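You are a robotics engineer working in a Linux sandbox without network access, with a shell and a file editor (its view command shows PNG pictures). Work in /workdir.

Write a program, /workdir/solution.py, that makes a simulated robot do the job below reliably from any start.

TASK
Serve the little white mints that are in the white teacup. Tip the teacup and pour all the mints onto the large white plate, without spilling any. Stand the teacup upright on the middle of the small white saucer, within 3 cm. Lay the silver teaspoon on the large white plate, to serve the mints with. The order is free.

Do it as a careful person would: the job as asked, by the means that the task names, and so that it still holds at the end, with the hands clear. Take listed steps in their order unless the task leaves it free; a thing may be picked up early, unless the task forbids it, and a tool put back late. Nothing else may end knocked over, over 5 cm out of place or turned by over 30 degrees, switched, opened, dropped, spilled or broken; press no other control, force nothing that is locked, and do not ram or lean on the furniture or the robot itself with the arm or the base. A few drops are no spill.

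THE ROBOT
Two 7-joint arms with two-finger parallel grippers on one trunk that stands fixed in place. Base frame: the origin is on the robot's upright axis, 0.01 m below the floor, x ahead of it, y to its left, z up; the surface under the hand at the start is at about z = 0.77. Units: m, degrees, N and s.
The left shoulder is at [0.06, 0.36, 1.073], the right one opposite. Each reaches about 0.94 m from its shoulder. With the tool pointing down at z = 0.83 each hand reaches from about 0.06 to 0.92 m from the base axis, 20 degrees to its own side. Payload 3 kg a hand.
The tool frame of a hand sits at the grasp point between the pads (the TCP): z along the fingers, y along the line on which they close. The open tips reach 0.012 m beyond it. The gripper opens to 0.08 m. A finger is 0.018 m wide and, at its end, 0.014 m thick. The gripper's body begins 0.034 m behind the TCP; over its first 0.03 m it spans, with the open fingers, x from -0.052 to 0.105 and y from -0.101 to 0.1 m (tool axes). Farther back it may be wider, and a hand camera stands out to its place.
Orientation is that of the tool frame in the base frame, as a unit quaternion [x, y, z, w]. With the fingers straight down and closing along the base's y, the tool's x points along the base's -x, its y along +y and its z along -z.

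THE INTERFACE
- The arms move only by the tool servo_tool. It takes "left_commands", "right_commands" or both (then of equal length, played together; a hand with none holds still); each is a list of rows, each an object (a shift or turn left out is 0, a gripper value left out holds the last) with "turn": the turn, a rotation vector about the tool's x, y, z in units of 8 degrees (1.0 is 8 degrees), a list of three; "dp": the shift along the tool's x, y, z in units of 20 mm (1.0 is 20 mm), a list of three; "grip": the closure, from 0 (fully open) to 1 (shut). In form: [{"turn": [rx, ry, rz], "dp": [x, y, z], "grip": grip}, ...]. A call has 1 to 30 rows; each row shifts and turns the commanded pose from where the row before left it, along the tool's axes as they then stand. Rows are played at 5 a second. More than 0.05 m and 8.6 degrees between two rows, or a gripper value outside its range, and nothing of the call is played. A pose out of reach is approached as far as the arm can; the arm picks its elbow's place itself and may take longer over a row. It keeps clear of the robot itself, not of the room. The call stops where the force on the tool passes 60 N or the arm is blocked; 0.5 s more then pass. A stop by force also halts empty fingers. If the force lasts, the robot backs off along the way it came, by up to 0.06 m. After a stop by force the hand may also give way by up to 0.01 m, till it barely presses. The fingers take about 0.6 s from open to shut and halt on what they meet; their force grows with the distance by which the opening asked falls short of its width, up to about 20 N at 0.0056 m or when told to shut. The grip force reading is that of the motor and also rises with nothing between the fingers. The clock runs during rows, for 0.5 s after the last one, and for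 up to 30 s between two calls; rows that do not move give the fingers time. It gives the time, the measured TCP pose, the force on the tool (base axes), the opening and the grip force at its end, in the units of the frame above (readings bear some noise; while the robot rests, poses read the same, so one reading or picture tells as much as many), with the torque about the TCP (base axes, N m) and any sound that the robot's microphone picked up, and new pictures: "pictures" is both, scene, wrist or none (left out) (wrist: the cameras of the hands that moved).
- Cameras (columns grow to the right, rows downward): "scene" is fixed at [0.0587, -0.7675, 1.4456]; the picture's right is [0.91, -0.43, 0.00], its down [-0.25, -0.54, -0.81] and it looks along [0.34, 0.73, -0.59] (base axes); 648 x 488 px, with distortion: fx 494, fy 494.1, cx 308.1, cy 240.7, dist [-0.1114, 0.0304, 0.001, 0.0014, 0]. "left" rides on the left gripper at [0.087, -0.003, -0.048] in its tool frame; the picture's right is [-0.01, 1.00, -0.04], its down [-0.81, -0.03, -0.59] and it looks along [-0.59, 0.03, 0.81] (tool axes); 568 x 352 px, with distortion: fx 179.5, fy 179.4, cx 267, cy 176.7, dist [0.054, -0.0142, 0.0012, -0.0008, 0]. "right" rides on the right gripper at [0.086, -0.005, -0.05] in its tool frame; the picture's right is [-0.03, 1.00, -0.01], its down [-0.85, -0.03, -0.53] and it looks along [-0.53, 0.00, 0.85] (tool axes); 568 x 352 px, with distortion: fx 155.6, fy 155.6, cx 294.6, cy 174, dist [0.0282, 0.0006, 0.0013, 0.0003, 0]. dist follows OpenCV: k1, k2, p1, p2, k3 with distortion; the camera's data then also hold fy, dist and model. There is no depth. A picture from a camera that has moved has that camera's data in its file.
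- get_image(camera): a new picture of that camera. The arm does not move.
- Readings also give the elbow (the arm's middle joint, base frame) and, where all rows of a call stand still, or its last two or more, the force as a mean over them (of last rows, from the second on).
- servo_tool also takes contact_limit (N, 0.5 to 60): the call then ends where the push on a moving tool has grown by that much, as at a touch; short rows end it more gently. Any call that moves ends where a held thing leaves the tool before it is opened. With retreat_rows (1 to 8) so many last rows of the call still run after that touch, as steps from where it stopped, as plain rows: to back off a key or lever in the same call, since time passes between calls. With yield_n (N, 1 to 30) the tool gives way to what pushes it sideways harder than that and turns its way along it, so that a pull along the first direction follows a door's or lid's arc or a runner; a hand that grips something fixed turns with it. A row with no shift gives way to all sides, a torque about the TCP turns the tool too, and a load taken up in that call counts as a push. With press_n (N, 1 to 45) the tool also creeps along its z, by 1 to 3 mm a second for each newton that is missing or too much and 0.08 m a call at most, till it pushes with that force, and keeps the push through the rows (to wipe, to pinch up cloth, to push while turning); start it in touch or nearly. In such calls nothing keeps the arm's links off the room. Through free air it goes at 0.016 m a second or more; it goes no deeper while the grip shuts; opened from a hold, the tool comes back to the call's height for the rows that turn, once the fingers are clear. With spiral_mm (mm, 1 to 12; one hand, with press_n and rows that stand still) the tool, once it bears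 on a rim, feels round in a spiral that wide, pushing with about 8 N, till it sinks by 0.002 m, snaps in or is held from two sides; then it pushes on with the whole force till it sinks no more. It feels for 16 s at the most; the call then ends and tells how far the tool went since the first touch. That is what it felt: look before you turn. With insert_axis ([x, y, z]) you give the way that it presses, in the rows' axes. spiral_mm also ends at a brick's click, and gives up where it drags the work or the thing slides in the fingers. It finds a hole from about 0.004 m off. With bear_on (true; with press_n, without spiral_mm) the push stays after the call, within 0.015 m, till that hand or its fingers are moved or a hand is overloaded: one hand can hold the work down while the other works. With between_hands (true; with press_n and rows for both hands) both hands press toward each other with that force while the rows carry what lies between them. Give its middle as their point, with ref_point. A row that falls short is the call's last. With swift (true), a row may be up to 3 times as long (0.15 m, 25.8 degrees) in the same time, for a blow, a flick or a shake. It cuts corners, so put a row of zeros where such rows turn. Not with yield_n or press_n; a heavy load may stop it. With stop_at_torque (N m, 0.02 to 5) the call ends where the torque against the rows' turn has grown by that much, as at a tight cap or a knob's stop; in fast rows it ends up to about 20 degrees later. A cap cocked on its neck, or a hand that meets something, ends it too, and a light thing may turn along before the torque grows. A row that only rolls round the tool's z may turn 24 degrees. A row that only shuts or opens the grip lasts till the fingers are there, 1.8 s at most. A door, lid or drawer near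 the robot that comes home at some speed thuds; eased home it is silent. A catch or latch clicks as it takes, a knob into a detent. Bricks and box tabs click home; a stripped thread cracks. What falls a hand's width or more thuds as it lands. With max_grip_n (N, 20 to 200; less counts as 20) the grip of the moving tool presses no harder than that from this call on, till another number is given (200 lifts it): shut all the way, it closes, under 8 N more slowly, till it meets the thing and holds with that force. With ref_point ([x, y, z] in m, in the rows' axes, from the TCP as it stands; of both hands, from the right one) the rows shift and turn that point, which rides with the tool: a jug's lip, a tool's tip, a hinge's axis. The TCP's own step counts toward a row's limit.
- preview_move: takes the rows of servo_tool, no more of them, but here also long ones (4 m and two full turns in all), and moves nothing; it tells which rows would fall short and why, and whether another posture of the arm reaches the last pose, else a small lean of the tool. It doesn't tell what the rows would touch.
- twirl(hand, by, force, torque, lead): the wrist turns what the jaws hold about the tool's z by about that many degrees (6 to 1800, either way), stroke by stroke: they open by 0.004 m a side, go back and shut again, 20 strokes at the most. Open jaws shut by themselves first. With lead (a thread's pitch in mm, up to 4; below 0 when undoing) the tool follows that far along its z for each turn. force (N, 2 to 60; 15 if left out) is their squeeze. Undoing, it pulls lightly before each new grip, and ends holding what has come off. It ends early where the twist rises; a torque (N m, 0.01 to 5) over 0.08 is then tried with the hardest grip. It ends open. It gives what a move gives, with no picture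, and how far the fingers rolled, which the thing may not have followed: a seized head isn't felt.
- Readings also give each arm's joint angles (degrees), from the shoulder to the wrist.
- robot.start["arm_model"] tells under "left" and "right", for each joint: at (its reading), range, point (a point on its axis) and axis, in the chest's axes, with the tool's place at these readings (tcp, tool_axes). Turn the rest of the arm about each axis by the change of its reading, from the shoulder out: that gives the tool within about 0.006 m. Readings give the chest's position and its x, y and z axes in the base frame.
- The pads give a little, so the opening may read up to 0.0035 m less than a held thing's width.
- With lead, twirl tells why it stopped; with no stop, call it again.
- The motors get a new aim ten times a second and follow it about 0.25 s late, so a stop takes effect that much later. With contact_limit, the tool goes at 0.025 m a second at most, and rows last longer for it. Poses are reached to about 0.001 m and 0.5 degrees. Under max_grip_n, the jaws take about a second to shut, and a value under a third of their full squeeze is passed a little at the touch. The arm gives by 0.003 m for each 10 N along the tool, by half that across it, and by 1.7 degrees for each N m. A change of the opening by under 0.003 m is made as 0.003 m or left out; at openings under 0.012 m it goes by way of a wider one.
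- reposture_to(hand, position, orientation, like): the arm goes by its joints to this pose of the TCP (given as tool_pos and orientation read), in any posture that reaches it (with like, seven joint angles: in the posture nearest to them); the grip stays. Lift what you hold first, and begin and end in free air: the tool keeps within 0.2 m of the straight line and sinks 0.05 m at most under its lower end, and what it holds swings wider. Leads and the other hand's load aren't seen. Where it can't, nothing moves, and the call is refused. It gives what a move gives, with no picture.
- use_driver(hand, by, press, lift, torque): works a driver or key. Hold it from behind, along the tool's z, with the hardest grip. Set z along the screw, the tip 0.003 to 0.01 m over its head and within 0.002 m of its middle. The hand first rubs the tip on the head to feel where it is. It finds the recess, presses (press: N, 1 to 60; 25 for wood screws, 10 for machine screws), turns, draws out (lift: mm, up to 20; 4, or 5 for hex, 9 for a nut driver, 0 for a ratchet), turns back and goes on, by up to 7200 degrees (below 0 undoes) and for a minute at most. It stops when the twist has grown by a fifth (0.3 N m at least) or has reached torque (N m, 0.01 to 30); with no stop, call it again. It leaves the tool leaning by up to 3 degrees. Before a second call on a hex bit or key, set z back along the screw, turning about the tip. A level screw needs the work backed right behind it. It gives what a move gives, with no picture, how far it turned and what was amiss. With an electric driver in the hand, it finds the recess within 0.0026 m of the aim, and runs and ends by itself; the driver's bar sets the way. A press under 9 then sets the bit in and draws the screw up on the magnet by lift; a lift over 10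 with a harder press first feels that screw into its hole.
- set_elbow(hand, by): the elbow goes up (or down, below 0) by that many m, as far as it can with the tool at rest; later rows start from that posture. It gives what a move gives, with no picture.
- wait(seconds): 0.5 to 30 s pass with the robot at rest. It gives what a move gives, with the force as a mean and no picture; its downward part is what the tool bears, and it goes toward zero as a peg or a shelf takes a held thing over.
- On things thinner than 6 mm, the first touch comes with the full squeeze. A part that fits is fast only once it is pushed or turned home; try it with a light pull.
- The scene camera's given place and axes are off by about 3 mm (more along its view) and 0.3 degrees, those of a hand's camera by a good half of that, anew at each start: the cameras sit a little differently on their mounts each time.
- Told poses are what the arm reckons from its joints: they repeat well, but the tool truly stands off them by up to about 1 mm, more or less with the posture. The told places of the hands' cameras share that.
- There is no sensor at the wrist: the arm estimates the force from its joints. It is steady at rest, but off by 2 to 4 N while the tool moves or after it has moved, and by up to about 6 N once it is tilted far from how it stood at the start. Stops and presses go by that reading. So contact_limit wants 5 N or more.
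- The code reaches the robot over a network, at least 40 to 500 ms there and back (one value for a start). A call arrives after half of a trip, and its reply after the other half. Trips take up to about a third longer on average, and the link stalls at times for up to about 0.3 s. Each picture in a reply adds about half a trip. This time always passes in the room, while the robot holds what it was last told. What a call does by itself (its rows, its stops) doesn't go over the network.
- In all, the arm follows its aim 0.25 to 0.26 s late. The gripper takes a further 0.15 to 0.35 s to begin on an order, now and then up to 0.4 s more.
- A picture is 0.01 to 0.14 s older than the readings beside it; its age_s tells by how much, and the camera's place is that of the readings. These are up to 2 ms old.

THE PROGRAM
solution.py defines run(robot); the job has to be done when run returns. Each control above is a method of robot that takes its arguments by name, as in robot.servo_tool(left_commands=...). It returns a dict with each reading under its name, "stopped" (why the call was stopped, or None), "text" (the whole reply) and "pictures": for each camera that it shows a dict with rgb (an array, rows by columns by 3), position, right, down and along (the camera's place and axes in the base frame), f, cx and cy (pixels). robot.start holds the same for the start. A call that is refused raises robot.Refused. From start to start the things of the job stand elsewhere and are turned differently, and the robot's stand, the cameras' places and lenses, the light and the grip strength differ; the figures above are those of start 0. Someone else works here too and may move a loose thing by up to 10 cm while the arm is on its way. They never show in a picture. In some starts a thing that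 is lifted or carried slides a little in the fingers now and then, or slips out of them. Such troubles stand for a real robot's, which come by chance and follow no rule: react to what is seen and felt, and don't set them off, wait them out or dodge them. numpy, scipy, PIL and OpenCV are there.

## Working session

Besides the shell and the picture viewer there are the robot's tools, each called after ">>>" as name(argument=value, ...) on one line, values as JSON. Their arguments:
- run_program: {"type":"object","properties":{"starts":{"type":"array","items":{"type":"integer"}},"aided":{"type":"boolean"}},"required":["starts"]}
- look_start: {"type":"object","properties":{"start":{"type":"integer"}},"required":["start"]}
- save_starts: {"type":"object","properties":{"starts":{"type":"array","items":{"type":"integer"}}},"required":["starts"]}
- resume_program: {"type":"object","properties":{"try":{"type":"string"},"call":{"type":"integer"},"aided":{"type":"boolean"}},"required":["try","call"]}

Start 0 reads:
clock: 0.0
left_tool_pos: [0.5253, 0.1512, 1.1447]
left_orientation: [0.0, 1.0, 0.0, 0.001]
left_wrist_force: [0.0, 0.0, 0.0]
left_torque: [0.0, 0.0, 0.0]
left_opening: 0.0799
left_gripper_force: 0.1
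left_joint angles: [17.3, -9.1, 6.5, 118.0, 1.0, 71.0, 23.3]
left_elbow: [0.0872, 0.3422, 1.3981]
right_tool_pos: [0.5608, -0.3057, 1.0617]
right_orientation: [0.0, 1.0, 0.0, 0.0]
right_wrist_force: [0.0, 0.0, 0.0]
right_torque: [0.0, 0.0, 0.0]
right_opening: 0.0799
right_gripper_force: 0.1
right_joint angles: [2.8, -6.8, 3.2, 128.0, 0.5, 58.9, 5.8]
right_elbow: [0.1039, -0.3529, 1.3972]
chest position: [-0.0001, -0.0, 1.0728]
chest axes: [[1.0, 0.0, 0.0], [0.0, 1.0, 0.0], [0.0, 0.0, 1.0]]
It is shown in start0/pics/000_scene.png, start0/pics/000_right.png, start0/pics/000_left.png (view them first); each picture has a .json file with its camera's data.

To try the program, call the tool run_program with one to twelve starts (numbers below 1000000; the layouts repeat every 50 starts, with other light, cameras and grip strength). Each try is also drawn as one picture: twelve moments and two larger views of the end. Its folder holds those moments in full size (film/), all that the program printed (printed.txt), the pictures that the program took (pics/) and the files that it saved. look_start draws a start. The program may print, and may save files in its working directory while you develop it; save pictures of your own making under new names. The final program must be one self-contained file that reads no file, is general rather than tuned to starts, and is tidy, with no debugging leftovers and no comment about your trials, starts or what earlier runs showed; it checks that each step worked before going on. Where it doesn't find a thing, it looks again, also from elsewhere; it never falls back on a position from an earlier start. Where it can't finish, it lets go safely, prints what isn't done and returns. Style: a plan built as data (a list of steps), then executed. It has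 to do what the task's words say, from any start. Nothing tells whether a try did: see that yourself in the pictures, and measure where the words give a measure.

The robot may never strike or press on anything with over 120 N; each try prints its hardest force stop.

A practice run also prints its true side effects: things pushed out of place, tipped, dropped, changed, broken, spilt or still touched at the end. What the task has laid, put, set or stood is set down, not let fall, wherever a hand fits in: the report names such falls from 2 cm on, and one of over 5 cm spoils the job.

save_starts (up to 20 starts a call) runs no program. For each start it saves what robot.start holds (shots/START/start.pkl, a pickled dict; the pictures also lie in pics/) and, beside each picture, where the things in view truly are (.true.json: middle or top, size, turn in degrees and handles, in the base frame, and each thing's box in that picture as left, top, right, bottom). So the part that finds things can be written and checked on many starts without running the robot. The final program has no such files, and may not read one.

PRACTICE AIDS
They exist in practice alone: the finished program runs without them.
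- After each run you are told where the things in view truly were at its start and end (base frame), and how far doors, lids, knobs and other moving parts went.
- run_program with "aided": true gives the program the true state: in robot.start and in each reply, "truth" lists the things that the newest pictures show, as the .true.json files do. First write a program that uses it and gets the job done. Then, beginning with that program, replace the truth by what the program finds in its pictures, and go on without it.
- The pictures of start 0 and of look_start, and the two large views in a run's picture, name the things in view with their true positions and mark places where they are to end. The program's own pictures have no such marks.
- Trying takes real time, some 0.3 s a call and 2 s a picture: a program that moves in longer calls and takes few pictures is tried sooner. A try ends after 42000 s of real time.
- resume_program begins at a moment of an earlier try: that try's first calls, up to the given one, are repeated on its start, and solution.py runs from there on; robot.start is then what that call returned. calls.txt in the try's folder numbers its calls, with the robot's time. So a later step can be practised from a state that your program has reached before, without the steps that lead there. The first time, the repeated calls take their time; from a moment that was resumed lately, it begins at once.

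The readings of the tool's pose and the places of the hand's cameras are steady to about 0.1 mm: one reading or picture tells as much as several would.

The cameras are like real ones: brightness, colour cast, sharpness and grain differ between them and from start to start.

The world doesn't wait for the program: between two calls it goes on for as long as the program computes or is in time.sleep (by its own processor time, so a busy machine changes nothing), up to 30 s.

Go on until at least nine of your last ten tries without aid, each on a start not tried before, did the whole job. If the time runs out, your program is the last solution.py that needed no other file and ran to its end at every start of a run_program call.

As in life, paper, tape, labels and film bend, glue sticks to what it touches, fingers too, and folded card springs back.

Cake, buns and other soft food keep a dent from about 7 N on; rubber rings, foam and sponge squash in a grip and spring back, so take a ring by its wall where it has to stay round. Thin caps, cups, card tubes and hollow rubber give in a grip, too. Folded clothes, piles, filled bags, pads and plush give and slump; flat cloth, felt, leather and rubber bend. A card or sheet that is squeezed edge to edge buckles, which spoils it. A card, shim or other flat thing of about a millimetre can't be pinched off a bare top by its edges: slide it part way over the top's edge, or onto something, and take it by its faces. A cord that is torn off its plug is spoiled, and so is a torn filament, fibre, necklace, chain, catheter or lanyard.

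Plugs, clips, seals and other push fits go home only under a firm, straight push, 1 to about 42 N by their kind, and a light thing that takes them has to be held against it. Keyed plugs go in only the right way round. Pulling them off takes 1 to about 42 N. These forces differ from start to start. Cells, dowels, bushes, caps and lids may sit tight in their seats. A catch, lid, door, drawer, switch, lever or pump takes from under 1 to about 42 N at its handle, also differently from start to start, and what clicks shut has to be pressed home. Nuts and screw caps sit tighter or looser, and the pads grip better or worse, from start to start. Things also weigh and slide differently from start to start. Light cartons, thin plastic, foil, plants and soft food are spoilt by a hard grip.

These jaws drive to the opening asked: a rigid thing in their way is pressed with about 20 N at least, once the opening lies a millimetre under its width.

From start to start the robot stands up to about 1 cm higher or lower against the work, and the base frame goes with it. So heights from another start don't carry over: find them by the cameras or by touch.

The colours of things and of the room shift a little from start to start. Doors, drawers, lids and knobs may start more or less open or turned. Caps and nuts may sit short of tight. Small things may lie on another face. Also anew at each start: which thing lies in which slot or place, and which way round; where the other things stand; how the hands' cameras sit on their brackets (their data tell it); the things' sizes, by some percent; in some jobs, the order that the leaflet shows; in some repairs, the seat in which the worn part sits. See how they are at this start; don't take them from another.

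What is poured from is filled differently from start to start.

```bash
cd /workdir; ls -laR . | head -50; cat start0/pics/*.json; nproc; free -g; python3 -c "import cv2, scipy, numpy; print(cv2.__version__, scipy.__version__, numpy.__version__)"; pip list 2>/dev/null
```

```text
.:
total 16
drwxr-xr-x  4 agent agent 4096 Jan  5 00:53 .
drwxr-xr-x 22 root  root  4096 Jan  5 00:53 ..
drwxr-xr-x  2 agent agent 4096 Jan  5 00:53 pics
drwxr-xr-x  3 agent agent 4096 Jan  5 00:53 start0

./pics:
total 8
drwxr-xr-x 2 agent agent 4096 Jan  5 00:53 .
drwxr-xr-x 4 agent agent 4096 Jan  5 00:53 ..

./start0:
total 12
drwxr-xr-x 3 agent agent 4096 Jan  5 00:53 .
drwxr-xr-x 4 agent agent 4096 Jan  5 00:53 ..
drwxr-xr-x 2 agent agent 4096 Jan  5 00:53 pics

./start0/pics:
total 900
drwxr-xr-x 2 agent agent   4096 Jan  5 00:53 .
drwxr-xr-x 3 agent agent   4096 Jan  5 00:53 ..
-rw-r--r-- 1 agent agent    274 Jan  1  1970 000_left.json
-rw-r--r-- 1 agent agent 256614 Jan  1  1970 000_left.png
-rw-r--r-- 1 agent agent    275 Jan  1  1970 000_right.json
-rw-r--r-- 1 agent agent 250922 Jan  1  1970 000_right.png
-rw-r--r-- 1 agent agent    276 Jan  1  1970 000_scene.json
-rw-r--r-- 1 agent agent 386258 Jan  1  1970 000_scene.png
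{"position": [0.4396, 0.1484, 1.1923], "right": [0.0108, 0.999, 0.0437], "down": [0.8041, -0.0347, 0.5935], "along": [0.5944, 0.0288, -0.8037], "f": 179.5, "cx": 267.0, "cy": 176.7, "fy": 179.4, "dist": [0.054, -0.0142, 0.0012, -0.0008, 0], "model": "radial", "age_s": 0.04}{"position": [0.4752, -0.3122, 1.1117], "right": [0.0279, 0.9995, 0.0155], "down": [0.8475, -0.0319, 0.53], "along": [0.5302, -0.0017, -0.8478], "f": 155.6, "cx": 294.6, "cy": 174.0, "fy": 155.6, "dist": [0.0282, 0.0006, 0.0013, 0.0003, 0], "model": "radial", "age_s": 0.029}{"position": [0.0587, -0.7675, 1.4456], "right": [0.9051, -0.4253, 0.0], "down": [-0.2523, -0.5369, -0.8051], "along": [0.3424, 0.7286, -0.5932], "f": 494.0, "cx": 308.1, "cy": 240.7, "fy": 494.1, "dist": [-0.1114, 0.0304, 0.001, 0.0014, 0], "model": "radial", "age_s": 0.044}2
               total        used        free      shared  buff/cache   available
Mem:               3           0           3           0           0           3
Swap:              0           0           0
4.12.0 1.16.1 2.3.5
```

View /workdir/start0/pics/000_scene.png

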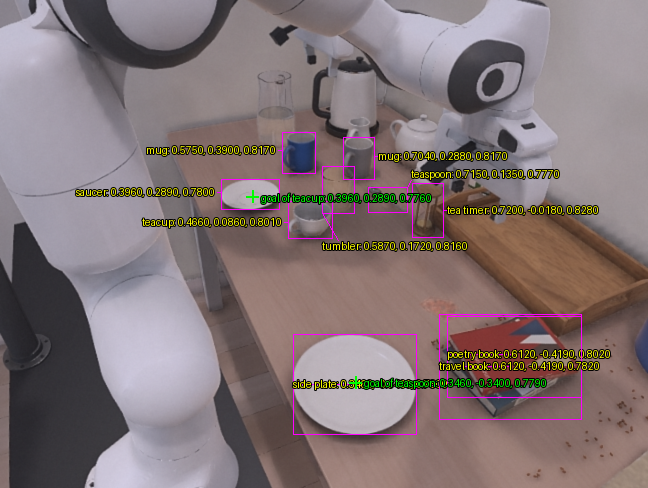

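View /workdir/start0/pics/000_right.png

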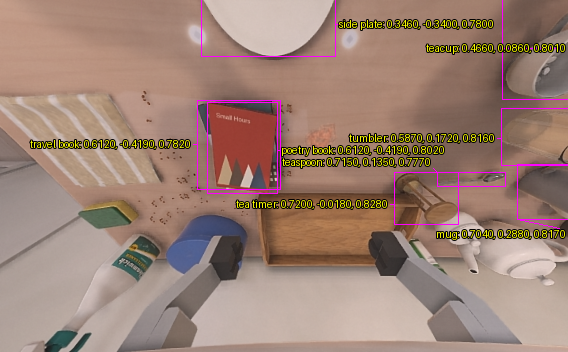

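View /workdir/start0/pics/000_left.png

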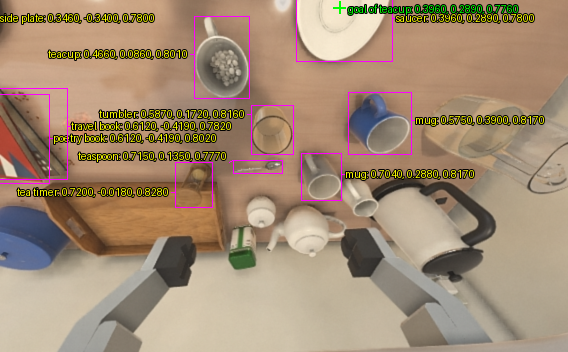

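>>> save_starts(starts=[0,1,2,3,4,5,6,7,8,9,10,11,12,13,14,15,16,17,18,19])

```text
shots/0: start.pkl, pics/000_scene.true.json, pics/000_right.true.json, pics/000_left.true.json
shots/1: start.pkl, pics/000_scene.true.json, pics/000_right.true.json, pics/000_left.true.json
shots/2: start.pkl, pics/000_scene.true.json, pics/000_right.true.json, pics/000_left.true.json
shots/3: start.pkl, pics/000_scene.true.json, pics/000_right.true.json, pics/000_left.true.json
shots/4: start.pkl, pics/000_scene.true.json, pics/000_right.true.json, pics/000_left.true.json
shots/5: start.pkl, pics/000_scene.true.json, pics/000_right.true.json, pics/000_left.true.json
shots/6: start.pkl, pics/000_scene.true.json, pics/000_right.true.json, pics/000_left.true.json
shots/7: start.pkl, pics/000_scene.true.json, pics/000_right.true.json, pics/000_left.true.json
shots/8: start.pkl, pics/000_scene.true.json, pics/000_right.true.json, pics/000_left.true.json
shots/9: start.pkl, pics/000_scene.true.json, pics/000_right.true.json, pics/000_left.true.json
shots/10: start.pkl, pics/000_scene.true.json, pics/000_right.true.json, pics/000_left.true.json
shots/11: start.pkl, pics/000_scene.true.json, pics/000_right.true.json, pics/000_left.true.json
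shots/12: start.pkl, pics/000_scene.true.json, pics/000_right.true.json, pics/000_left.true.json
shots/13: start.pkl, pics/000_scene.true.json, pics/000_right.true.json, pics/000_left.true.json
shots/14: start.pkl, pics/000_scene.true.json, pics/000_right.true.json, pics/000_left.true.json
shots/15: start.pkl, pics/000_scene.true.json, pics/000_right.true.json, pics/000_left.true.json
shots/16: start.pkl, pics/000_scene.true.json, pics/000_right.true.json, pics/000_left.true.json
shots/17: start.pkl, pics/000_scene.true.json, pics/000_right.true.json, pics/000_left.true.json
shots/18: start.pkl, pics/000_scene.true.json, pics/000_right.true.json, pics/000_left.true.json
shots/19: start.pkl, pics/000_scene.true.json, pics/000_right.true.json, pics/000_left.true.json
```

```bash
cd /workdir; mkdir -p dev tmp; cat > dev/mont.py <<'E'
import sys, cv2, numpy as np
def mont(files, out, cols=3, scale=1.0, labels=None):
    ims=[]
    for i,f in enumerate(files):
        im=cv2.imread(f) if isinstance(f,str) else f.copy()
        if scale!=1: im=cv2.resize(im,None,fx=scale,fy=scale,interpolation=cv2.INTER_AREA if scale<1 else cv2.INTER_CUBIC)
        if labels: cv2.putText(im,str(labels[i]),(5,20),0,0.6,(0,255,255),2)
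        ims.append(im)
    h=max(i.shape[0] for i in ims); w=max(i.shape[1] for i in ims)
    rows=(len(ims)+cols-1)//cols
    M=np.zeros((rows*h,cols*w,3),np.uint8)
    for i,im in enumerate(ims): M[(i//cols)*h:(i//cols)*h+im.shape[0],(i%cols)*w:(i%cols)*w+im.shape[1]]=im
    cv2.imwrite(out,M)
E
python3 - <<'E'
import sys,json,pickle; sys.path.insert(0,'dev')
from mont import *
mont([f'shots/{i}/pics/000_scene.png' for i in range(1,10)],'tmp/a.jpg',3,0.9,range(1,10))
mont([f'shots/{i}/pics/000_left.png' for i in range(1,10)],'tmp/b.jpg',3,1,range(1,10))
for i in range(20):
    T={}
    for c in ['scene','left','right']:
        for t in json.load(open(f'shots/{i}/pics/000_{c}.true.json'))['things']:
            if 'centre' in t: T[(t['name'],tuple(t['centre']))]=t
    s=pickle.load(open(f'shots/{i}/start.pkl','rb'))
    print(i,s['left_tool_pos'],s['right_tool_pos'],s['pictures']['scene']['position'],[ (p['rgb'].shape[:2],p['f']) for p in s['pictures'].values()])
    for (n,c),t in T.items():
        if n in('teacup','side plate','saucer','teaspoon'): print('   ',n,c,t['size'],t['yaw'],t['tilt'],t['foot_top_z'])
    print('    ',[n for n,c in T if n not in('teacup','side plate','saucer','teaspoon')])
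E
```

```text
0 [0.5253, 0.1512, 1.1447] [0.5608, -0.3057, 1.0617] [ 0.0587 -0.7675  1.4456] [((488, 648), 494.0), ((352, 568), 155.6), ((352, 568), 179.5)]
    teacup (0.466, 0.086, 0.801) [0.112, 0.086, 0.062] -167.0 0 [0.77, 0.832]
    side plate (0.346, -0.34, 0.78) [0.2, 0.197, 0.02] 55.0 0 [0.77, 0.79]
    teaspoon (0.715, 0.135, 0.777) [0.14, 0.029, 0.014] 102.0 0 [0.77, 0.784]
    saucer (0.396, 0.289, 0.78) [0.15, 0.148, 0.02] 59.0 0 [0.77, 0.79]
     ['poetry book', 'travel book', 'tumbler', 'tea timer', 'mug', 'mug']
1 [0.5012, 0.1827, 1.098] [0.4869, -0.2244, 1.0585] [ 0.8513 -0.6941  1.5707] [((488, 648), 462.2), ((352, 568), 230.6), ((352, 568), 229.6)]
    teacup (0.611, 0.007, 0.787) [0.112, 0.086, 0.062] -100.0 0 [0.756, 0.818]
    side plate (0.348, -0.337, 0.766) [0.2, 0.197, 0.02] -80.0 0 [0.756, 0.776]
    teaspoon (0.753, 0.254, 0.763) [0.14, 0.029, 0.014] 95.0 0 [0.756, 0.771]
    saucer (0.394, 0.302, 0.766) [0.15, 0.148, 0.02] 159.0 0 [0.756, 0.776]
     ['tumbler', 'poetry book', 'travel book', 'mug', 'tea timer']
2 [0.4846, 0.0267, 1.0937] [0.5064, -0.4181, 1.0846] [1.0084 0.122  1.7028] [((488, 648), 384.8), ((352, 568), 220.9), ((352, 568), 208.7)]
    teacup (0.641, 0.001, 0.791) [0.112, 0.086, 0.062] -178.0 0 [0.76, 0.822]
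    side plate (0.37, -0.446, 0.77) [0.2, 0.197, 0.02] -3.0 0 [0.76, 0.78]
    teaspoon (0.815, 0.088, 0.767) [0.14, 0.029, 0.014] -82.0 0 [0.76, 0.774]
    saucer (0.455, -0.091, 0.77) [0.15, 0.148, 0.02] 19.0 0 [0.76, 0.78]
     ['poetry book', 'travel book', 'tumbler', 'tea timer']
3 [0.5945, 0.0411, 1.106] [0.3854, -0.3408, 1.1444] [ 0.9502 -0.6757  1.5921] [((488, 648), 549.4), ((352, 568), 169.1), ((352, 568), 176.8)]
    teacup (0.677, -0.28, 0.784) [0.112, 0.086, 0.062] -176.0 0 [0.753, 0.815]
    side plate (0.4, -0.382, 0.763) [0.2, 0.197, 0.02] 177.0 0 [0.753, 0.773]
    teaspoon (0.836, 0.124, 0.76) [0.14, 0.029, 0.014] 75.0 0 [0.753, 0.767]
    saucer (0.453, -0.103, 0.763) [0.15, 0.148, 0.02] -157.0 0 [0.753, 0.773]
     ['tumbler', 'tea timer', 'mug', 'sugar bowl lid', 'sugar bowl']
4 [0.6099, 0.2371, 1.1235] [0.4922, -0.2329, 1.1293] [ 0.4419 -0.7412  1.4454] [((488, 648), 474.0), ((352, 568), 168.5), ((352, 568), 217.3)]
    teacup (0.355, 0.016, 0.797) [0.112, 0.086, 0.062] -44.0 0 [0.766, 0.828]
    side plate (0.379, -0.263, 0.776) [0.2, 0.197, 0.02] 92.0 0 [0.766, 0.786]
    teaspoon (0.573, 0.122, 0.774) [0.14, 0.029, 0.014] 39.0 0 [0.766, 0.781]
     ['tumbler', 'tea timer', 'mug', 'sugar bowl lid', 'sugar bowl', 'poetry book', 'travel book', 'lid', 'mug', 'teapot lid']
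5 [0.6012, 0.2942, 1.1401] [0.636, -0.229, 1.0865] [0.9128 0.1398 1.6587] [((488, 648), 479.3), ((352, 568), 223.6), ((352, 568), 183.2)]
    teacup (0.393, 0.021, 0.797) [0.112, 0.086, 0.062] 123.0 0 [0.766, 0.828]
    side plate (0.458, -0.211, 0.776) [0.2, 0.197, 0.02] 74.0 0 [0.766, 0.786]
    teaspoon (0.623, 0.151, 0.774) [0.14, 0.029, 0.014] -163.0 0 [0.766, 0.781]
    saucer (0.381, 0.187, 0.776) [0.15, 0.148, 0.02] 169.0 0 [0.766, 0.786]
     ['tumbler', 'poetry book', 'mug', 'travel book', 'sugar bowl lid', 'tea timer', 'sugar bowl', 'milk jug', 'mug']
6 [0.5008, 0.1274, 1.1448] [0.5878, -0.3362, 1.1117] [0.9505 0.0693 1.5712] [((488, 648), 470.3), ((352, 568), 215.2), ((352, 568), 203.6)]
    teacup (0.593, -0.034, 0.794) [0.112, 0.086, 0.062] -99.0 0 [0.763, 0.825]
    side plate (0.488, -0.18, 0.773) [0.2, 0.197, 0.02] 159.0 0 [0.763, 0.783]
    teaspoon (0.629, 0.08, 0.77) [0.14, 0.029, 0.014] 166.0 0 [0.763, 0.777]
    saucer (0.397, 0.107, 0.773) [0.15, 0.148, 0.02] 100.0 0 [0.763, 0.783]
     ['poetry book', 'travel book', 'tumbler', 'tea timer', 'mug', 'lid']
7 [0.527, 0.2318, 1.0826] [0.4993, -0.2442, 1.1224] [ 0.9717 -0.379   1.5795] [((488, 648), 492.4), ((352, 568), 149.8), ((352, 568), 161.1)]
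    teacup (0.481, 0.029, 0.786) [0.112, 0.086, 0.062] -124.0 0 [0.755, 0.817]
    side plate (0.451, -0.257, 0.765) [0.2, 0.197, 0.02] 143.0 0 [0.755, 0.775]
    teaspoon (0.641, 0.172, 0.762) [0.14, 0.029, 0.014] -144.0 0 [0.755, 0.769]
    saucer (0.403, 0.223, 0.765) [0.15, 0.148, 0.02] -167.0 0 [0.755, 0.775]
     ['tumbler', 'mug', 'tea timer', 'sugar bowl lid', 'sugar bowl', 'mug']
8 [0.5421, 0.2399, 1.0633] [0.4622, -0.2424, 1.0878] [ 0.8752 -0.6735  1.6054] [((488, 648), 485.2), ((352, 568), 276.5), ((352, 568), 181.1)]
    teacup (0.6, 0.03, 0.799) [0.112, 0.086, 0.062] 96.0 0 [0.768, 0.83]
    side plate (0.396, -0.357, 0.778) [0.2, 0.197, 0.02] 22.0 0 [0.768, 0.788]
    teaspoon (0.796, 0.21, 0.775) [0.14, 0.029, 0.014] 79.0 0 [0.768, 0.782]
    saucer (0.439, 0.293, 0.778) [0.15, 0.148, 0.02] -124.0 0 [0.768, 0.788]
     ['tumbler', 'tea timer', 'mug', 'mug', 'sugar bowl lid', 'poetry book', 'sugar bowl', 'milk jug', 'travel book']
9 [0.5199, 0.0921, 1.1242] [0.5053, -0.457, 1.1254] [1.0291 0.4441 1.5702] [((488, 648), 408.8), ((352, 568), 191.2), ((352, 568), 212.9)]
    teacup (0.595, -0.097, 0.791) [0.112, 0.086, 0.062] 126.0 0 [0.76, 0.822]
    side plate (0.378, -0.453, 0.77) [0.2, 0.197, 0.02] -163.0 0 [0.76, 0.78]
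    teaspoon (0.785, 0.215, 0.767) [0.14, 0.029, 0.014] 77.0 0 [0.76, 0.774]
    saucer (0.418, 0.127, 0.77) [0.15, 0.148, 0.02] -33.0 0 [0.76, 0.78]
     ['poetry book', 'tumbler', 'travel book', 'tea timer', 'mug']
10 [0.4072, 0.0493, 1.0529] [0.4089, -0.3512, 1.1225] [ 0.707  -0.806   1.6454] [((488, 648), 495.4), ((352, 568), 158.3), ((352, 568), 147.1)]
    teacup (0.354, -0.172, 0.789) [0.112, 0.086, 0.062] -152.0 0 [0.758, 0.82]
    side plate (0.323, -0.426, 0.768) [0.2, 0.197, 0.02] -75.0 0 [0.758, 0.778]
    teaspoon (0.76, 0.159, 0.765) [0.14, 0.029, 0.014] 77.0 0 [0.758, 0.772]
    saucer (0.402, 0.17, 0.768) [0.15, 0.148, 0.02] -28.0 0 [0.758, 0.778]
     ['tumbler', 'tea timer', 'mug', 'poetry book']
11 [0.5515, 0.027, 1.0877] [0.5565, -0.3957, 1.1023] [ 0.7594 -0.9104  1.6289] [((488, 648), 468.4), ((352, 568), 181.3), ((352, 568), 164.2)]
    teacup (0.667, -0.153, 0.789) [0.112, 0.086, 0.062] 29.0 0 [0.758, 0.82]
    side plate (0.457, -0.519, 0.768) [0.2, 0.197, 0.02] 54.0 0 [0.758, 0.778]
    teaspoon (0.813, 0.123, 0.765) [0.14, 0.029, 0.014] 100.0 0 [0.758, 0.772]
    saucer (0.44, 0.192, 0.768) [0.15, 0.148, 0.02] 168.0 0 [0.758, 0.778]
     ['poetry book', 'tumbler', 'tea timer', 'travel book']
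12 [0.4077, 0.0531, 1.1089] [0.5044, -0.3402, 1.0692] [0.6464 0.6027 1.7   ] [((488, 648), 432.0), ((352, 568), 195.7), ((352, 568), 153.8)]
    teacup (0.619, -0.096, 0.792) [0.112, 0.086, 0.062] 22.0 0 [0.761, 0.823]
    side plate (0.376, -0.326, 0.771) [0.2, 0.197, 0.02] -177.0 0 [0.761, 0.781]
    teaspoon (0.796, 0.266, 0.768) [0.14, 0.029, 0.014] -92.0 0 [0.761, 0.775]
    saucer (0.351, 0.02, 0.771) [0.15, 0.148, 0.02] -135.0 0 [0.761, 0.781]
     ['poetry book', 'travel book', 'tea timer', 'tumbler']
13 [0.6141, 0.1598, 1.1266] [0.5059, -0.2661, 1.1019] [ 0.917  -0.6863  1.527 ] [((488, 648), 533.9), ((352, 568), 139.2), ((352, 568), 149.8)]
    teacup (0.676, -0.067, 0.795) [0.112, 0.086, 0.062] 111.0 0 [0.764, 0.826]
    side plate (0.434, -0.337, 0.774) [0.2, 0.197, 0.02] -23.0 0 [0.764, 0.784]
    teaspoon (0.755, 0.194, 0.771) [0.14, 0.029, 0.014] 125.0 0 [0.764, 0.778]
    saucer (0.48, 0.213, 0.774) [0.15, 0.148, 0.02] 138.0 0 [0.764, 0.784]
     ['tumbler', 'tea timer', 'sugar bowl lid', 'poetry book', 'travel book', 'mug', 'sugar bowl']
14 [0.6313, 0.2005, 1.1504] [0.5371, -0.3048, 1.0948] [ 0.7161 -0.8623  2.045 ] [((488, 648), 545.5), ((352, 568), 173.9), ((352, 568), 220.7)]
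    teacup (0.715, 0.013, 0.788) [0.112, 0.086, 0.062] 47.0 0 [0.757, 0.819]
    side plate (0.468, -0.41, 0.767) [0.2, 0.197, 0.02] -5.0 0 [0.757, 0.777]
    teaspoon (0.734, 0.293, 0.764) [0.14, 0.029, 0.014] -85.0 0 [0.757, 0.771]
     ['poetry book', 'tea timer', 'tumbler', 'travel book', 'sugar bowl lid', 'sugar bowl', 'mug']
15 [0.5973, 0.1213, 1.072] [0.5838, -0.339, 1.0946] [0.9778 0.2887 1.7629] [((488, 648), 373.7), ((352, 568), 171.0), ((352, 568), 237.5)]
    teacup (0.626, -0.097, 0.789) [0.112, 0.086, 0.062] -80.0 0 [0.758, 0.82]
    side plate (0.403, -0.41, 0.768) [0.2, 0.197, 0.02] 101.0 0 [0.758, 0.778]
    teaspoon (0.742, 0.32, 0.765) [0.14, 0.029, 0.014] 92.0 0 [0.758, 0.772]
    saucer (0.458, 0.242, 0.768) [0.15, 0.148, 0.02] 33.0 0 [0.758, 0.778]
     ['tea timer', 'tumbler', 'poetry book', 'travel book', 'sugar bowl lid', 'sugar bowl']
16 [0.5385, 0.2571, 1.0804] [0.5208, -0.2426, 1.1098] [0.3304 0.7427 1.6801] [((488, 648), 517.8), ((352, 568), 228.8), ((352, 568), 206.4)]
    teacup (0.386, 0.025, 0.793) [0.112, 0.086, 0.062] 129.0 0 [0.762, 0.824]
    side plate (0.315, -0.259, 0.772) [0.2, 0.197, 0.02] 100.0 0 [0.762, 0.782]
    teaspoon (0.784, 0.366, 0.769) [0.14, 0.029, 0.014] 76.0 0 [0.762, 0.776]
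    saucer (0.36, 0.24, 0.772) [0.15, 0.148, 0.02] 161.0 0 [0.762, 0.782]
     ['tumbler', 'tea timer', 'poetry book', 'travel book', 'mug', 'sugar bowl lid', 'sugar bowl']
17 [0.3329, 0.0455, 1.1634] [0.5357, -0.3171, 1.0834] [ 0.922  -0.7023  1.6243] [((488, 648), 505.1), ((352, 568), 217.8), ((352, 568), 163.5)]
    teacup (0.663, -0.101, 0.798) [0.112, 0.086, 0.062] -21.0 0 [0.767, 0.829]
    side plate (0.397, -0.416, 0.777) [0.2, 0.197, 0.02] 172.0 0 [0.767, 0.787]
    teaspoon (0.759, 0.263, 0.774) [0.14, 0.029, 0.014] 88.0 0 [0.767, 0.781]
    saucer (0.471, 0.131, 0.777) [0.15, 0.148, 0.02] 82.0 0 [0.767, 0.787]
     ['poetry book', 'travel book']
18 [0.5546, 0.2077, 1.1552] [0.6236, -0.2701, 1.1586] [ 0.1412 -1.0054  1.7018] [((488, 648), 601.4), ((352, 568), 196.0), ((352, 568), 154.2)]
    teacup (0.646, 0.056, 0.8) [0.112, 0.086, 0.062] -169.0 0 [0.769, 0.831]
    side plate (0.408, -0.225, 0.779) [0.2, 0.197, 0.02] -142.0 0 [0.769, 0.789]
    teaspoon (0.703, 0.215, 0.776) [0.14, 0.029, 0.014] -101.0 0 [0.769, 0.783]
    saucer (0.439, 0.2, 0.779) [0.15, 0.148, 0.02] 150.0 0 [0.769, 0.789]
     ['tumbler', 'mug', 'poetry book', 'tea timer', 'sugar bowl lid', 'travel book', 'sugar bowl']
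19 [0.463, 0.2324, 1.0614] [0.5552, -0.174, 1.0919] [ 0.5808 -0.7681  1.397 ] [((488, 648), 559.5), ((352, 568), 159.7), ((352, 568), 201.4)]
    teacup (0.619, -0.244, 0.793) [0.112, 0.086, 0.062] -37.0 0 [0.762, 0.824]
    side plate (0.409, -0.082, 0.772) [0.2, 0.197, 0.02] -146.0 0 [0.762, 0.782]
    teaspoon (0.77, 0.201, 0.769) [0.14, 0.029, 0.014] 87.0 0 [0.762, 0.776]
    saucer (0.407, 0.276, 0.772) [0.15, 0.148, 0.02] 6.0 0 [0.762, 0.782]
     ['tumbler', 'mug', 'tea timer', 'mug', 'poetry book', 'travel book']
```

View /workdir/tmp/a.jpg

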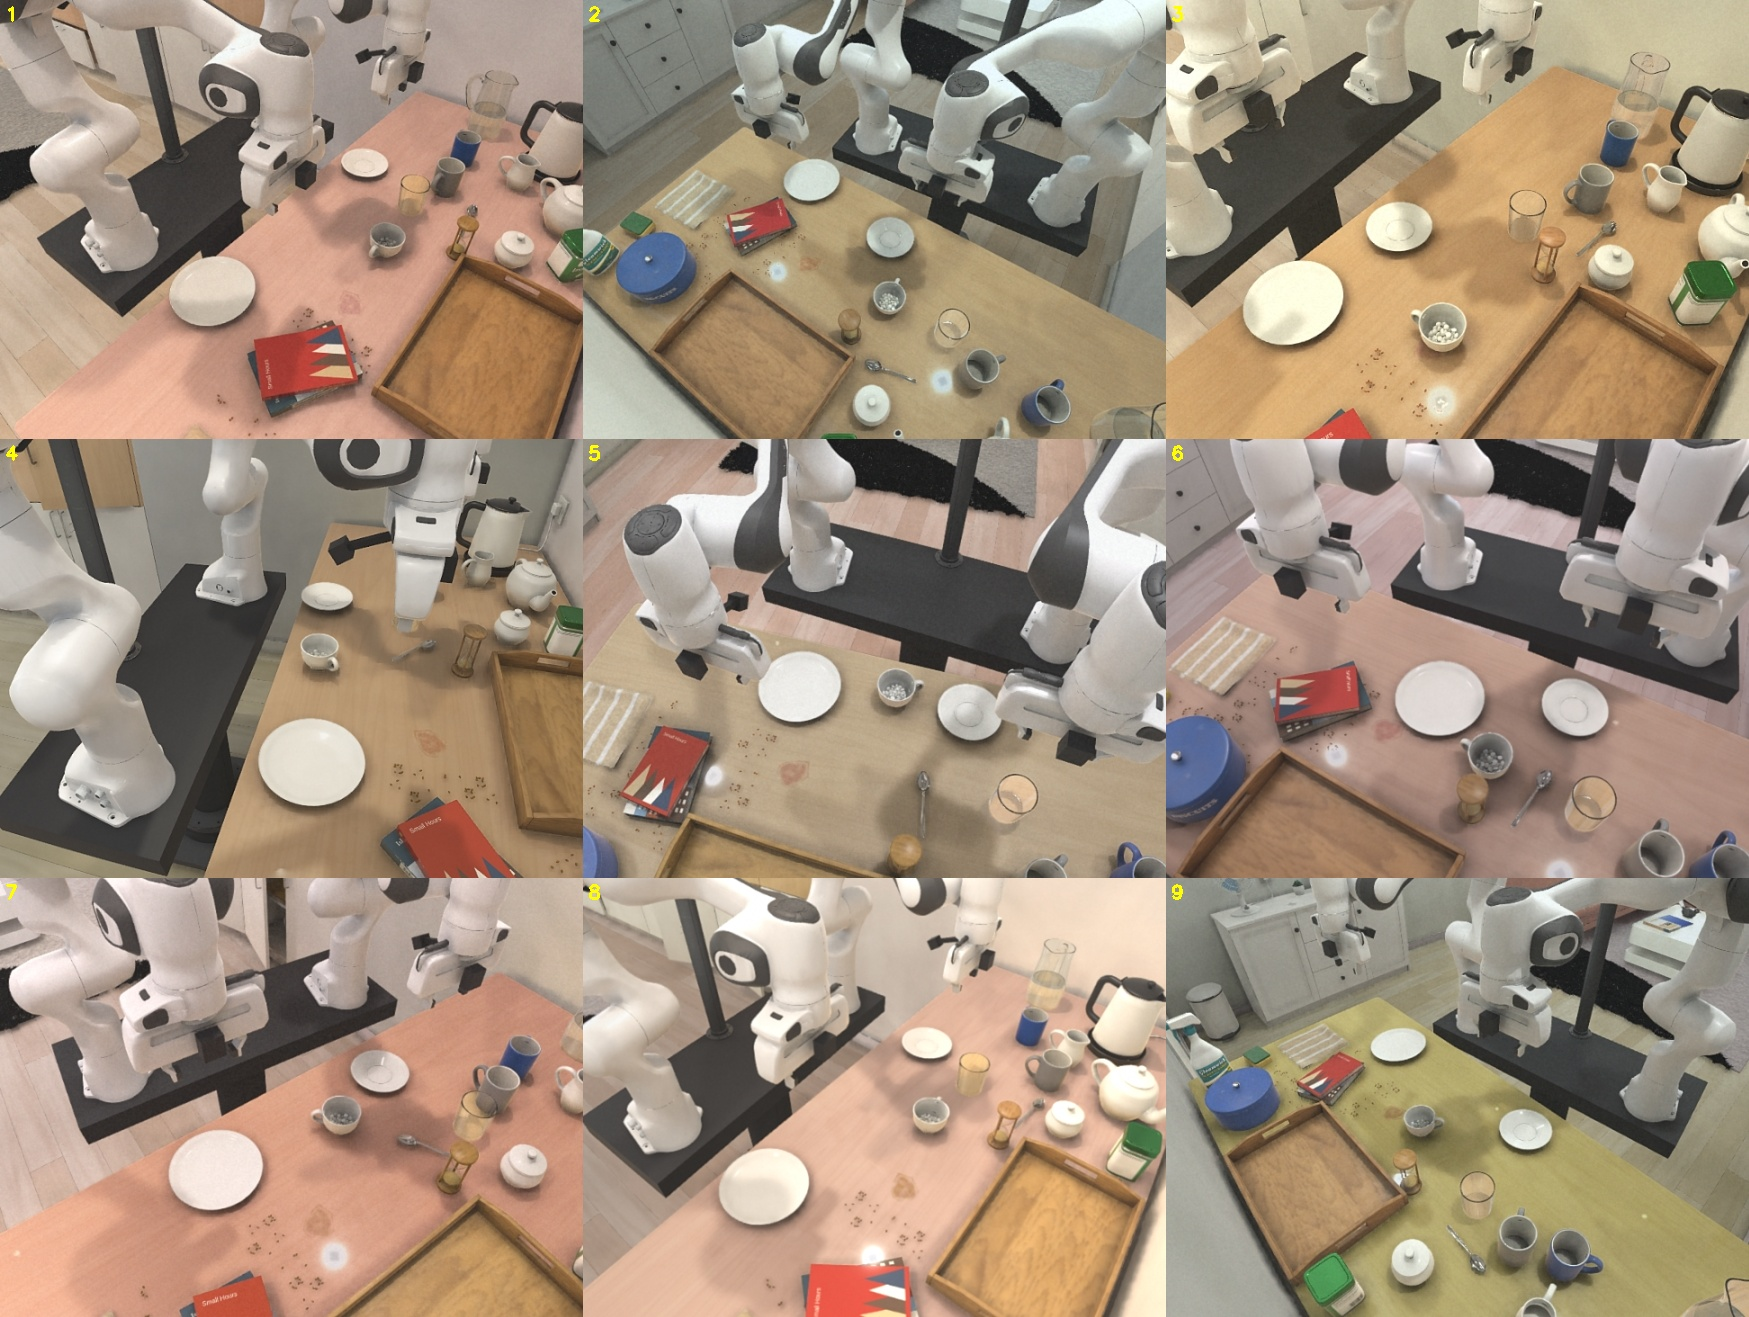

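View /workdir/tmp/b.jpg

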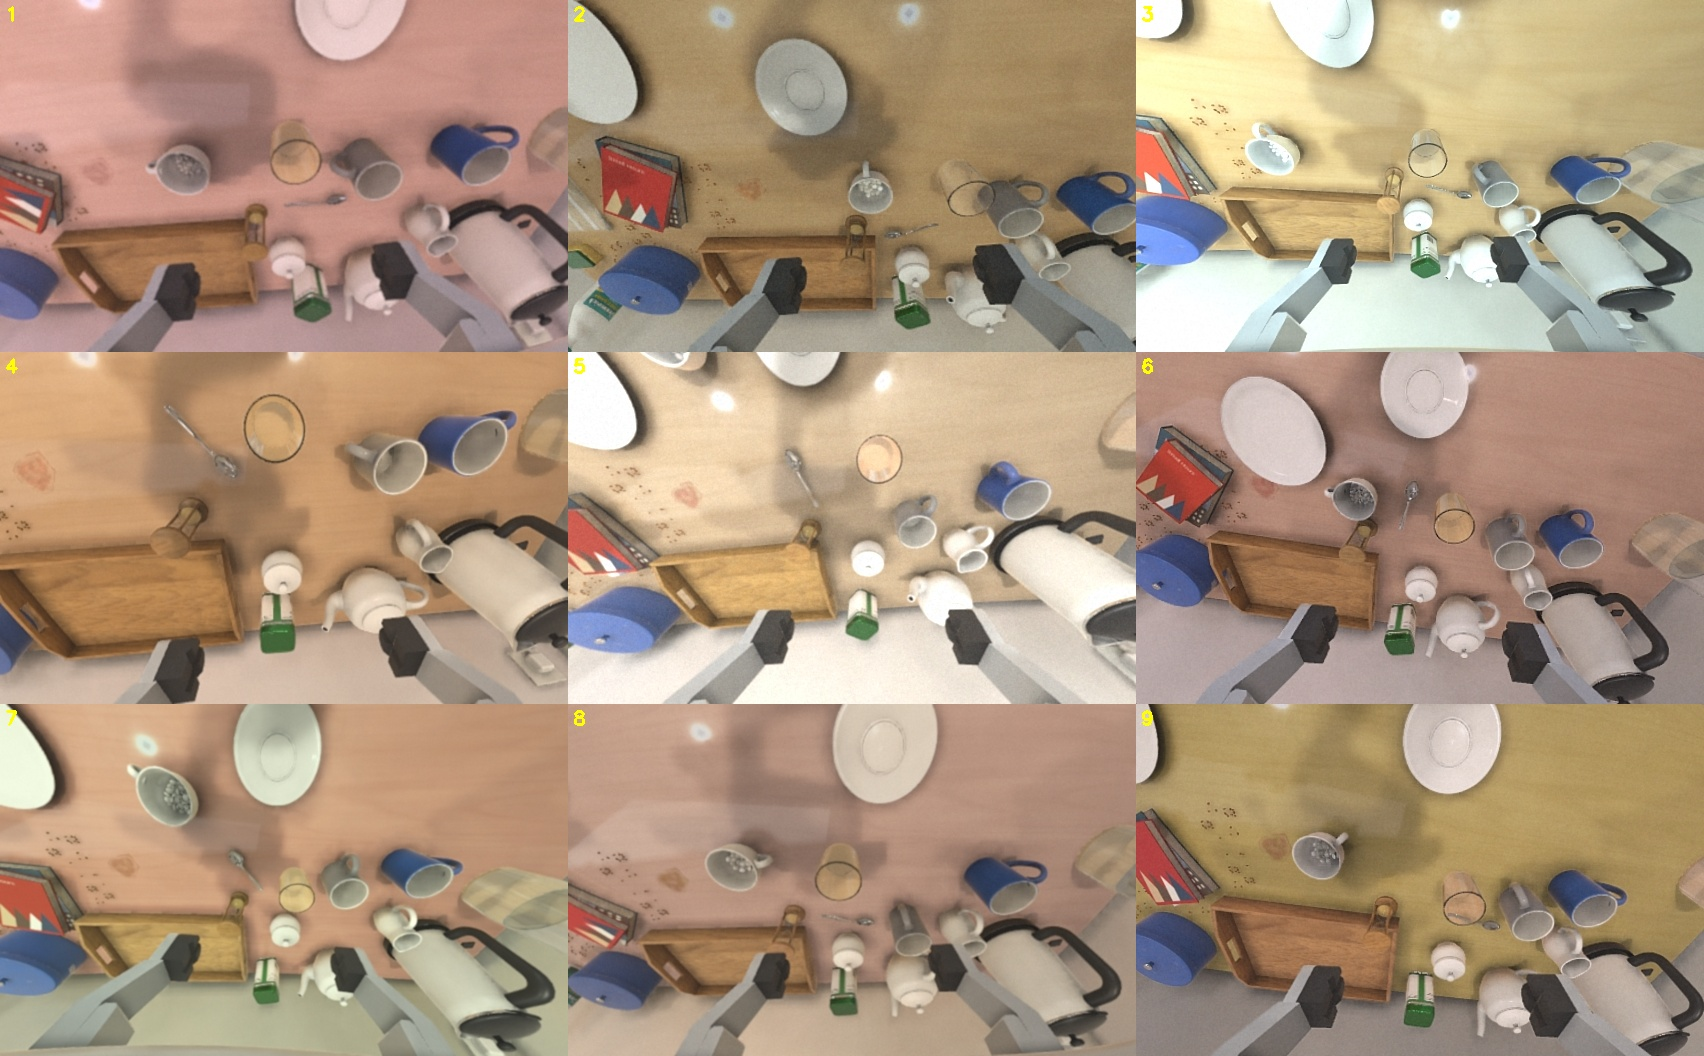

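```bash
cd /workdir; cat > dev/lib0.py <<'E'
import time, pickle
import numpy as np, cv2
from scipy.spatial.transform import Rotation as Rot
DOWN=np.diag([-1.,1,-1])
def rot(axis,deg):
    a=np.asarray({'x':[1,0,0],'y':[0,1,0],'z':[0,0,1]}[axis] if isinstance(axis,str) else axis,float)
    return Rot.from_rotvec(a/np.linalg.norm(a)*np.radians(deg)).as_matrix()
class Bot:
    def __init__(s,robot):
        s.r=robot; s.last=robot.start; s.truth={}; s.cam={}
        s.note(robot.start)
        for h in('left','right'):
            c=robot.start['pictures'].get(h) if robot.start.get('pictures') else None
            if c is None: c=s.pic(h)
            p,R=s.pose(h)
            s.cam[h]=(R.T@(c['position']-p),R.T@np.array([c['right'],c['down'],c['along']]).T)
    def note(s,rep):
        if 'left_tool_pos' in rep: s.last=rep
        tr=rep.get('truth') or []
        if isinstance(tr,dict): tr=tr.get('things',[])
        for t in tr:
            if 'centre' in t: s.truth[t['name']]=t
        return rep
    def pose(s,h): return np.array(s.last[h+'_tool_pos']),Rot.from_quat(s.last[h+'_orientation']).as_matrix()
    def pic(s,c): return s.note(s.r.get_image(camera=c))['pictures'][c]
    def rows(s,h,poses,step=0.04,turn=8):
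        p,R=s.pose(h); rows=[]
        for q,Q in poses:
            q=np.array(q,float); w=Rot.from_matrix(R.T@Q).as_rotvec()
            n=int(max(1,np.ceil(np.linalg.norm(q-p)/step),np.ceil(np.degrees(np.linalg.norm(w))/turn)))
            d=(q-p)/n
            for i in range(n):
                rows.append({'dp':(R.T@d/0.02).tolist(),'turn':(np.degrees(w)/n/8).tolist()})
                R=R@Rot.from_rotvec(w/n).as_matrix()
            p=q
        return rows
    def path(s,h,poses,step=0.04,turn=8,**kw):
        rows=s.rows(h,poses,step,turn)
        for i in range(0,len(rows),30):
            rep=s.note(s.r.servo_tool(**{h+'_commands':rows[i:i+30]},**kw))
            if rep['stopped']: print('STOP',rep['stopped']); break
        p,R=s.pose(h)
        print(h,'t',rep['clock'],'err',np.round((p-poses[-1][0])*1000,1),round(np.degrees(Rot.from_matrix(R.T@poses[-1][1]).magnitude()),1),'F',rep[h+'_wrist_force'],'T',rep[h+'_torque'],'op',rep[h+'_opening'],rep[h+'_gripper_force'],'q',rep[h+'_joint angles'])
        return rep
    def go(s,h,p,R,**kw): return s.path(h,[(np.array(p,float),R)],**kw)
    def grip(s,h,w,**kw):
        rep=s.note(s.r.servo_tool(**{h+'_commands':[{'grip':float(1-w/0.08)},{},{},{}]},**kw))
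        print('grip',rep[h+'_opening'],rep[h+'_gripper_force'],rep[h+'_wrist_force'],rep[h+'_torque'],rep['stopped']); return rep
    def campose(s,h,eye,at,right=(0,1,0)):
        z=np.array(at,float)-eye; z/=np.linalg.norm(z); x=np.array(right,float); x-=z*(x@z); x/=np.linalg.norm(x)
        C=np.array([x,np.cross(z,x),z]).T; R=C@s.cam[h][1].T
        R=Rot.from_matrix(R).as_matrix()
        return np.array(eye)-R@s.cam[h][0],R
E
cat dev/lib0.py - > solution.py <<'E'
def run(robot):
    t0=time.time()
    b=Bot(robot)
    print(str(robot.start['truth'])[:600])
    t=b.truth['teacup']; a=np.radians(t['yaw']); c=np.array(t['centre'])-0.013*np.array([np.cos(a),np.sin(a),0]); z0=t['foot_top_z'][0]
    print(robot.preview_move(left_commands=[{'dp':[-5,0,0]},{'dp':[-20,0,0]},{'dp':[-10,0,0]}]))
    rep=b.go('left',*b.campose('left',c+[0,0,0.2],c)); print(rep['text']); print(rep.keys())
    rep=robot.get_image(camera='left'); print(rep.keys(),rep['text'])
    b.go('left',*b.campose('left',c+[0,0,0.14],c)); b.pic('left')
    s=np.array(b.truth['teaspoon']['centre'])
    b.go('left',*b.campose('left',c+[0,0,0.3],c))
    b.go('left',*b.campose('left',s+[-0.08,0,0.24],s)); b.pic('left')
    b.go('left',[0.45,0.2,1.1],DOWN)
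    # right hand looks at the cup from the side
    b.go('right',*b.campose('right',c+[0,-0.16,0.08],c,right=(-1,0,0))); b.pic('right'); b.pic('scene'); b.pic('left')
    b.go('right',*b.campose('right',c+[0,-0.19,0.04],c+[0,0,0.05],right=(-1,0,0))); b.pic('right')
    print(time.time()-t0)
E
```

```text
(no output)
```

>>> run_program(starts=[0], aided=true)

```text
start 0: the program ran to its end; ended at 14 s after 15 calls; force stops 0; side effects: none; picture: runs/002_start0/film.png
truly, at the start (base frame, m): teacup middle [0.466, 0.086, 0.801], turned -167.0 degrees; side plate middle [0.346, -0.34, 0.78], turned 55.0 degrees; saucer top [0.396, 0.289, 0.776], turned 59.0 degrees; teaspoon middle [0.715, 0.135, 0.777], turned 102.0 degrees; poetry book middle [0.612, -0.419, 0.802], turned 78.0 degrees; travel book middle [0.612, -0.419, 0.782], turned 91.0 degrees; tumbler middle [0.587, 0.172, 0.816], turned 42.0 degrees; tea timer middle [0.72, -0.018, 0.828], turned 85.0 degrees; mug middle [0.704, 0.288, 0.817], turned -148.0 degrees; saucer middle [0.396, 0.289, 0.78], turned 59.0 degrees; mug middle [0.575, 0.39, 0.817], turned -156.0 degrees
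truly, at the end (base frame, m): teacup middle [0.466, 0.086, 0.801], turned -167.0 degrees; side plate middle [0.346, -0.34, 0.78], turned 55.0 degrees; saucer top [0.396, 0.289, 0.776], turned 59.0 degrees; teaspoon middle [0.715, 0.135, 0.777], turned 102.0 degrees; tumbler middle [0.587, 0.172, 0.816], turned 42.0 degrees; tea timer middle [0.72, -0.018, 0.828], turned 85.0 degrees; saucer middle [0.396, 0.289, 0.78], turned 59.0 degrees; mug middle [0.575, 0.39, 0.817], turned -156.0 degrees; mug middle [0.704, 0.288, 0.817], turned -148.0 degrees; sugar bowl lid middle [0.854, 0.143, 0.846], turned 77.0 degrees; sugar bowl middle [0.854, 0.143, 0.802], turned 77.0 degrees; poetry book middle [0.612, -0.419, 0.802], turned 78.0 degrees; travel book middle [0.612, -0.419, 0.782], turned 91.0 degrees
aw': 59.0, 'tilt': 0, 'foot_top_z': [0.77, 0.79]}, {'name': 'mug', 'centre': [0.575, 0.39, 0.817], 'size': [0.116, 0.078, 0.095], 'yaw': -156.0, 'tilt': 0, 'foot_top_z': [0.77, 0.865], 'handles': [[0.526, 0.368, 0.825]]}], 'pictures': {}}
left t 2.0 err [-0.2 -0.5 -0.1] 0.2 F [-0.9, 1.0, 3.8] T [-0.04, 0.05, -0.33] op 0.0799 0.0 q [17.3, 27.9, 8.1, 103.2, 13.4, 81.9, 21.0]
clock: 2.0
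left_tool_pos: [0.519, 0.0901, 0.9116]
left_orientation: [-0.011, 0.95, -0.018, -0.313]
left_wrist_force: [-0.9, 1.0, 3.8]
left_torque: [-0.04, 0.05, -0.33]
left_opening: 0.0799
left_gripper_force: 0.0
left_joint angles: [17.3, 27.9, 8.1, 103.2, 13.4, 81.9, 21.0]
left_elbow: [0.267, 0.2831, 1.314]
right_tool_pos: [0.5607, -0.3056, 1.0619]
right_orientation: [0.0, 1.0, 0.0, 0.0]
right_wrist_force: [0.4, 1.4, 1.2]
right_torque: [-0.13, 0.05, 0.0]
right_opening: 0.0799
right_gripper_force: 0.0
right_joint angles: [2.8, -6.8, 3.2, 128.0, 0.5, 58.8, 5.8]
right_elbow: [0.1039, -0.3529, 1.3972]
left joints allow a turn about the tool's z of: [280.0, -100.0]
chest position: [-0.0003, -0.0, 1.0728]
chest axes: [[1.0, 0.0, 0.0001], [0.0, 1.0, 0.0], [-0.0001, 0.0, 1.0]]
dict_keys(['stopped', 'text', 'clock', 'left_tool_pos', 'left_orientation', 'left_wrist_force', 'left_torque', 'left_opening', 'left_gripper_force', 'left_joint angles', 'left_elbow', 'right_tool_pos', 'right_orientation', 'right_wrist_force', 'right_torque', 'right_opening', 'right_gripper_force', 'right_joint angles', 'right_elbow', "left joints allow a turn about the tool's z of", 'chest position', 'chest axes', 'truth', 'pictures'])
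dict_keys(['stopped', 'text', 'taken', 'truth', 'pictures']) taken
left t 3.2 err [ 0.5  0.7 -0.6] 0.3 F [-0.7, -0.7, 3.0] T [0.11, 0.09, -0.33] op 0.0799 0.1 q [17.5, 33.4, 7.8, 104.2, 13.3, 75.3, 19.8]
left t 4.9 err [-0.1 -0.6  0.8] 0.2 F [-1.8, 0.7, 2.4] T [-0.14, 0.15, -0.17] op 0.0799 0.1 q [16.4, 20.5, 8.7, 98.8, 13.9, 93.2, 23.6]
left t 6.6 err [-0.1  0.9 -0.4] 0.4 F [0.0, 0.1, 2.9] T [0.02, 0.11, -0.26] op 0.0799 0.1 q [14.0, 41.6, 4.2, 73.7, 5.2, 81.6, 17.0]
left t 8.9 err [-1.1 -1.3 -1.7] 0.5 F [0.7, 2.2, 0.2] T [0.12, 0.44, -0.33] op 0.0799 0.1 q [15.9, -23.8, 6.1, 139.1, 2.4, 64.1, 20.4]
right t 12.0 err [0.2 0.4 0.4] 0.2 F [0.1, 0.6, 0.9] T [0.0, 0.03, -0.11] op 0.0799 0.1 q [20.6, 17.6, 23.2, 132.2, 59.6, 17.9, -105.2]
right t 13.6 err [-0.3 -0.4  0.5] 0.3 F [0.0, 0.3, 1.2] T [-0.2, 0.32, -0.12] op 0.0799 0.1 q [0.9, 16.8, 28.6, 136.9, 98.6, 44.3, -151.9]
16.221288204193115
```

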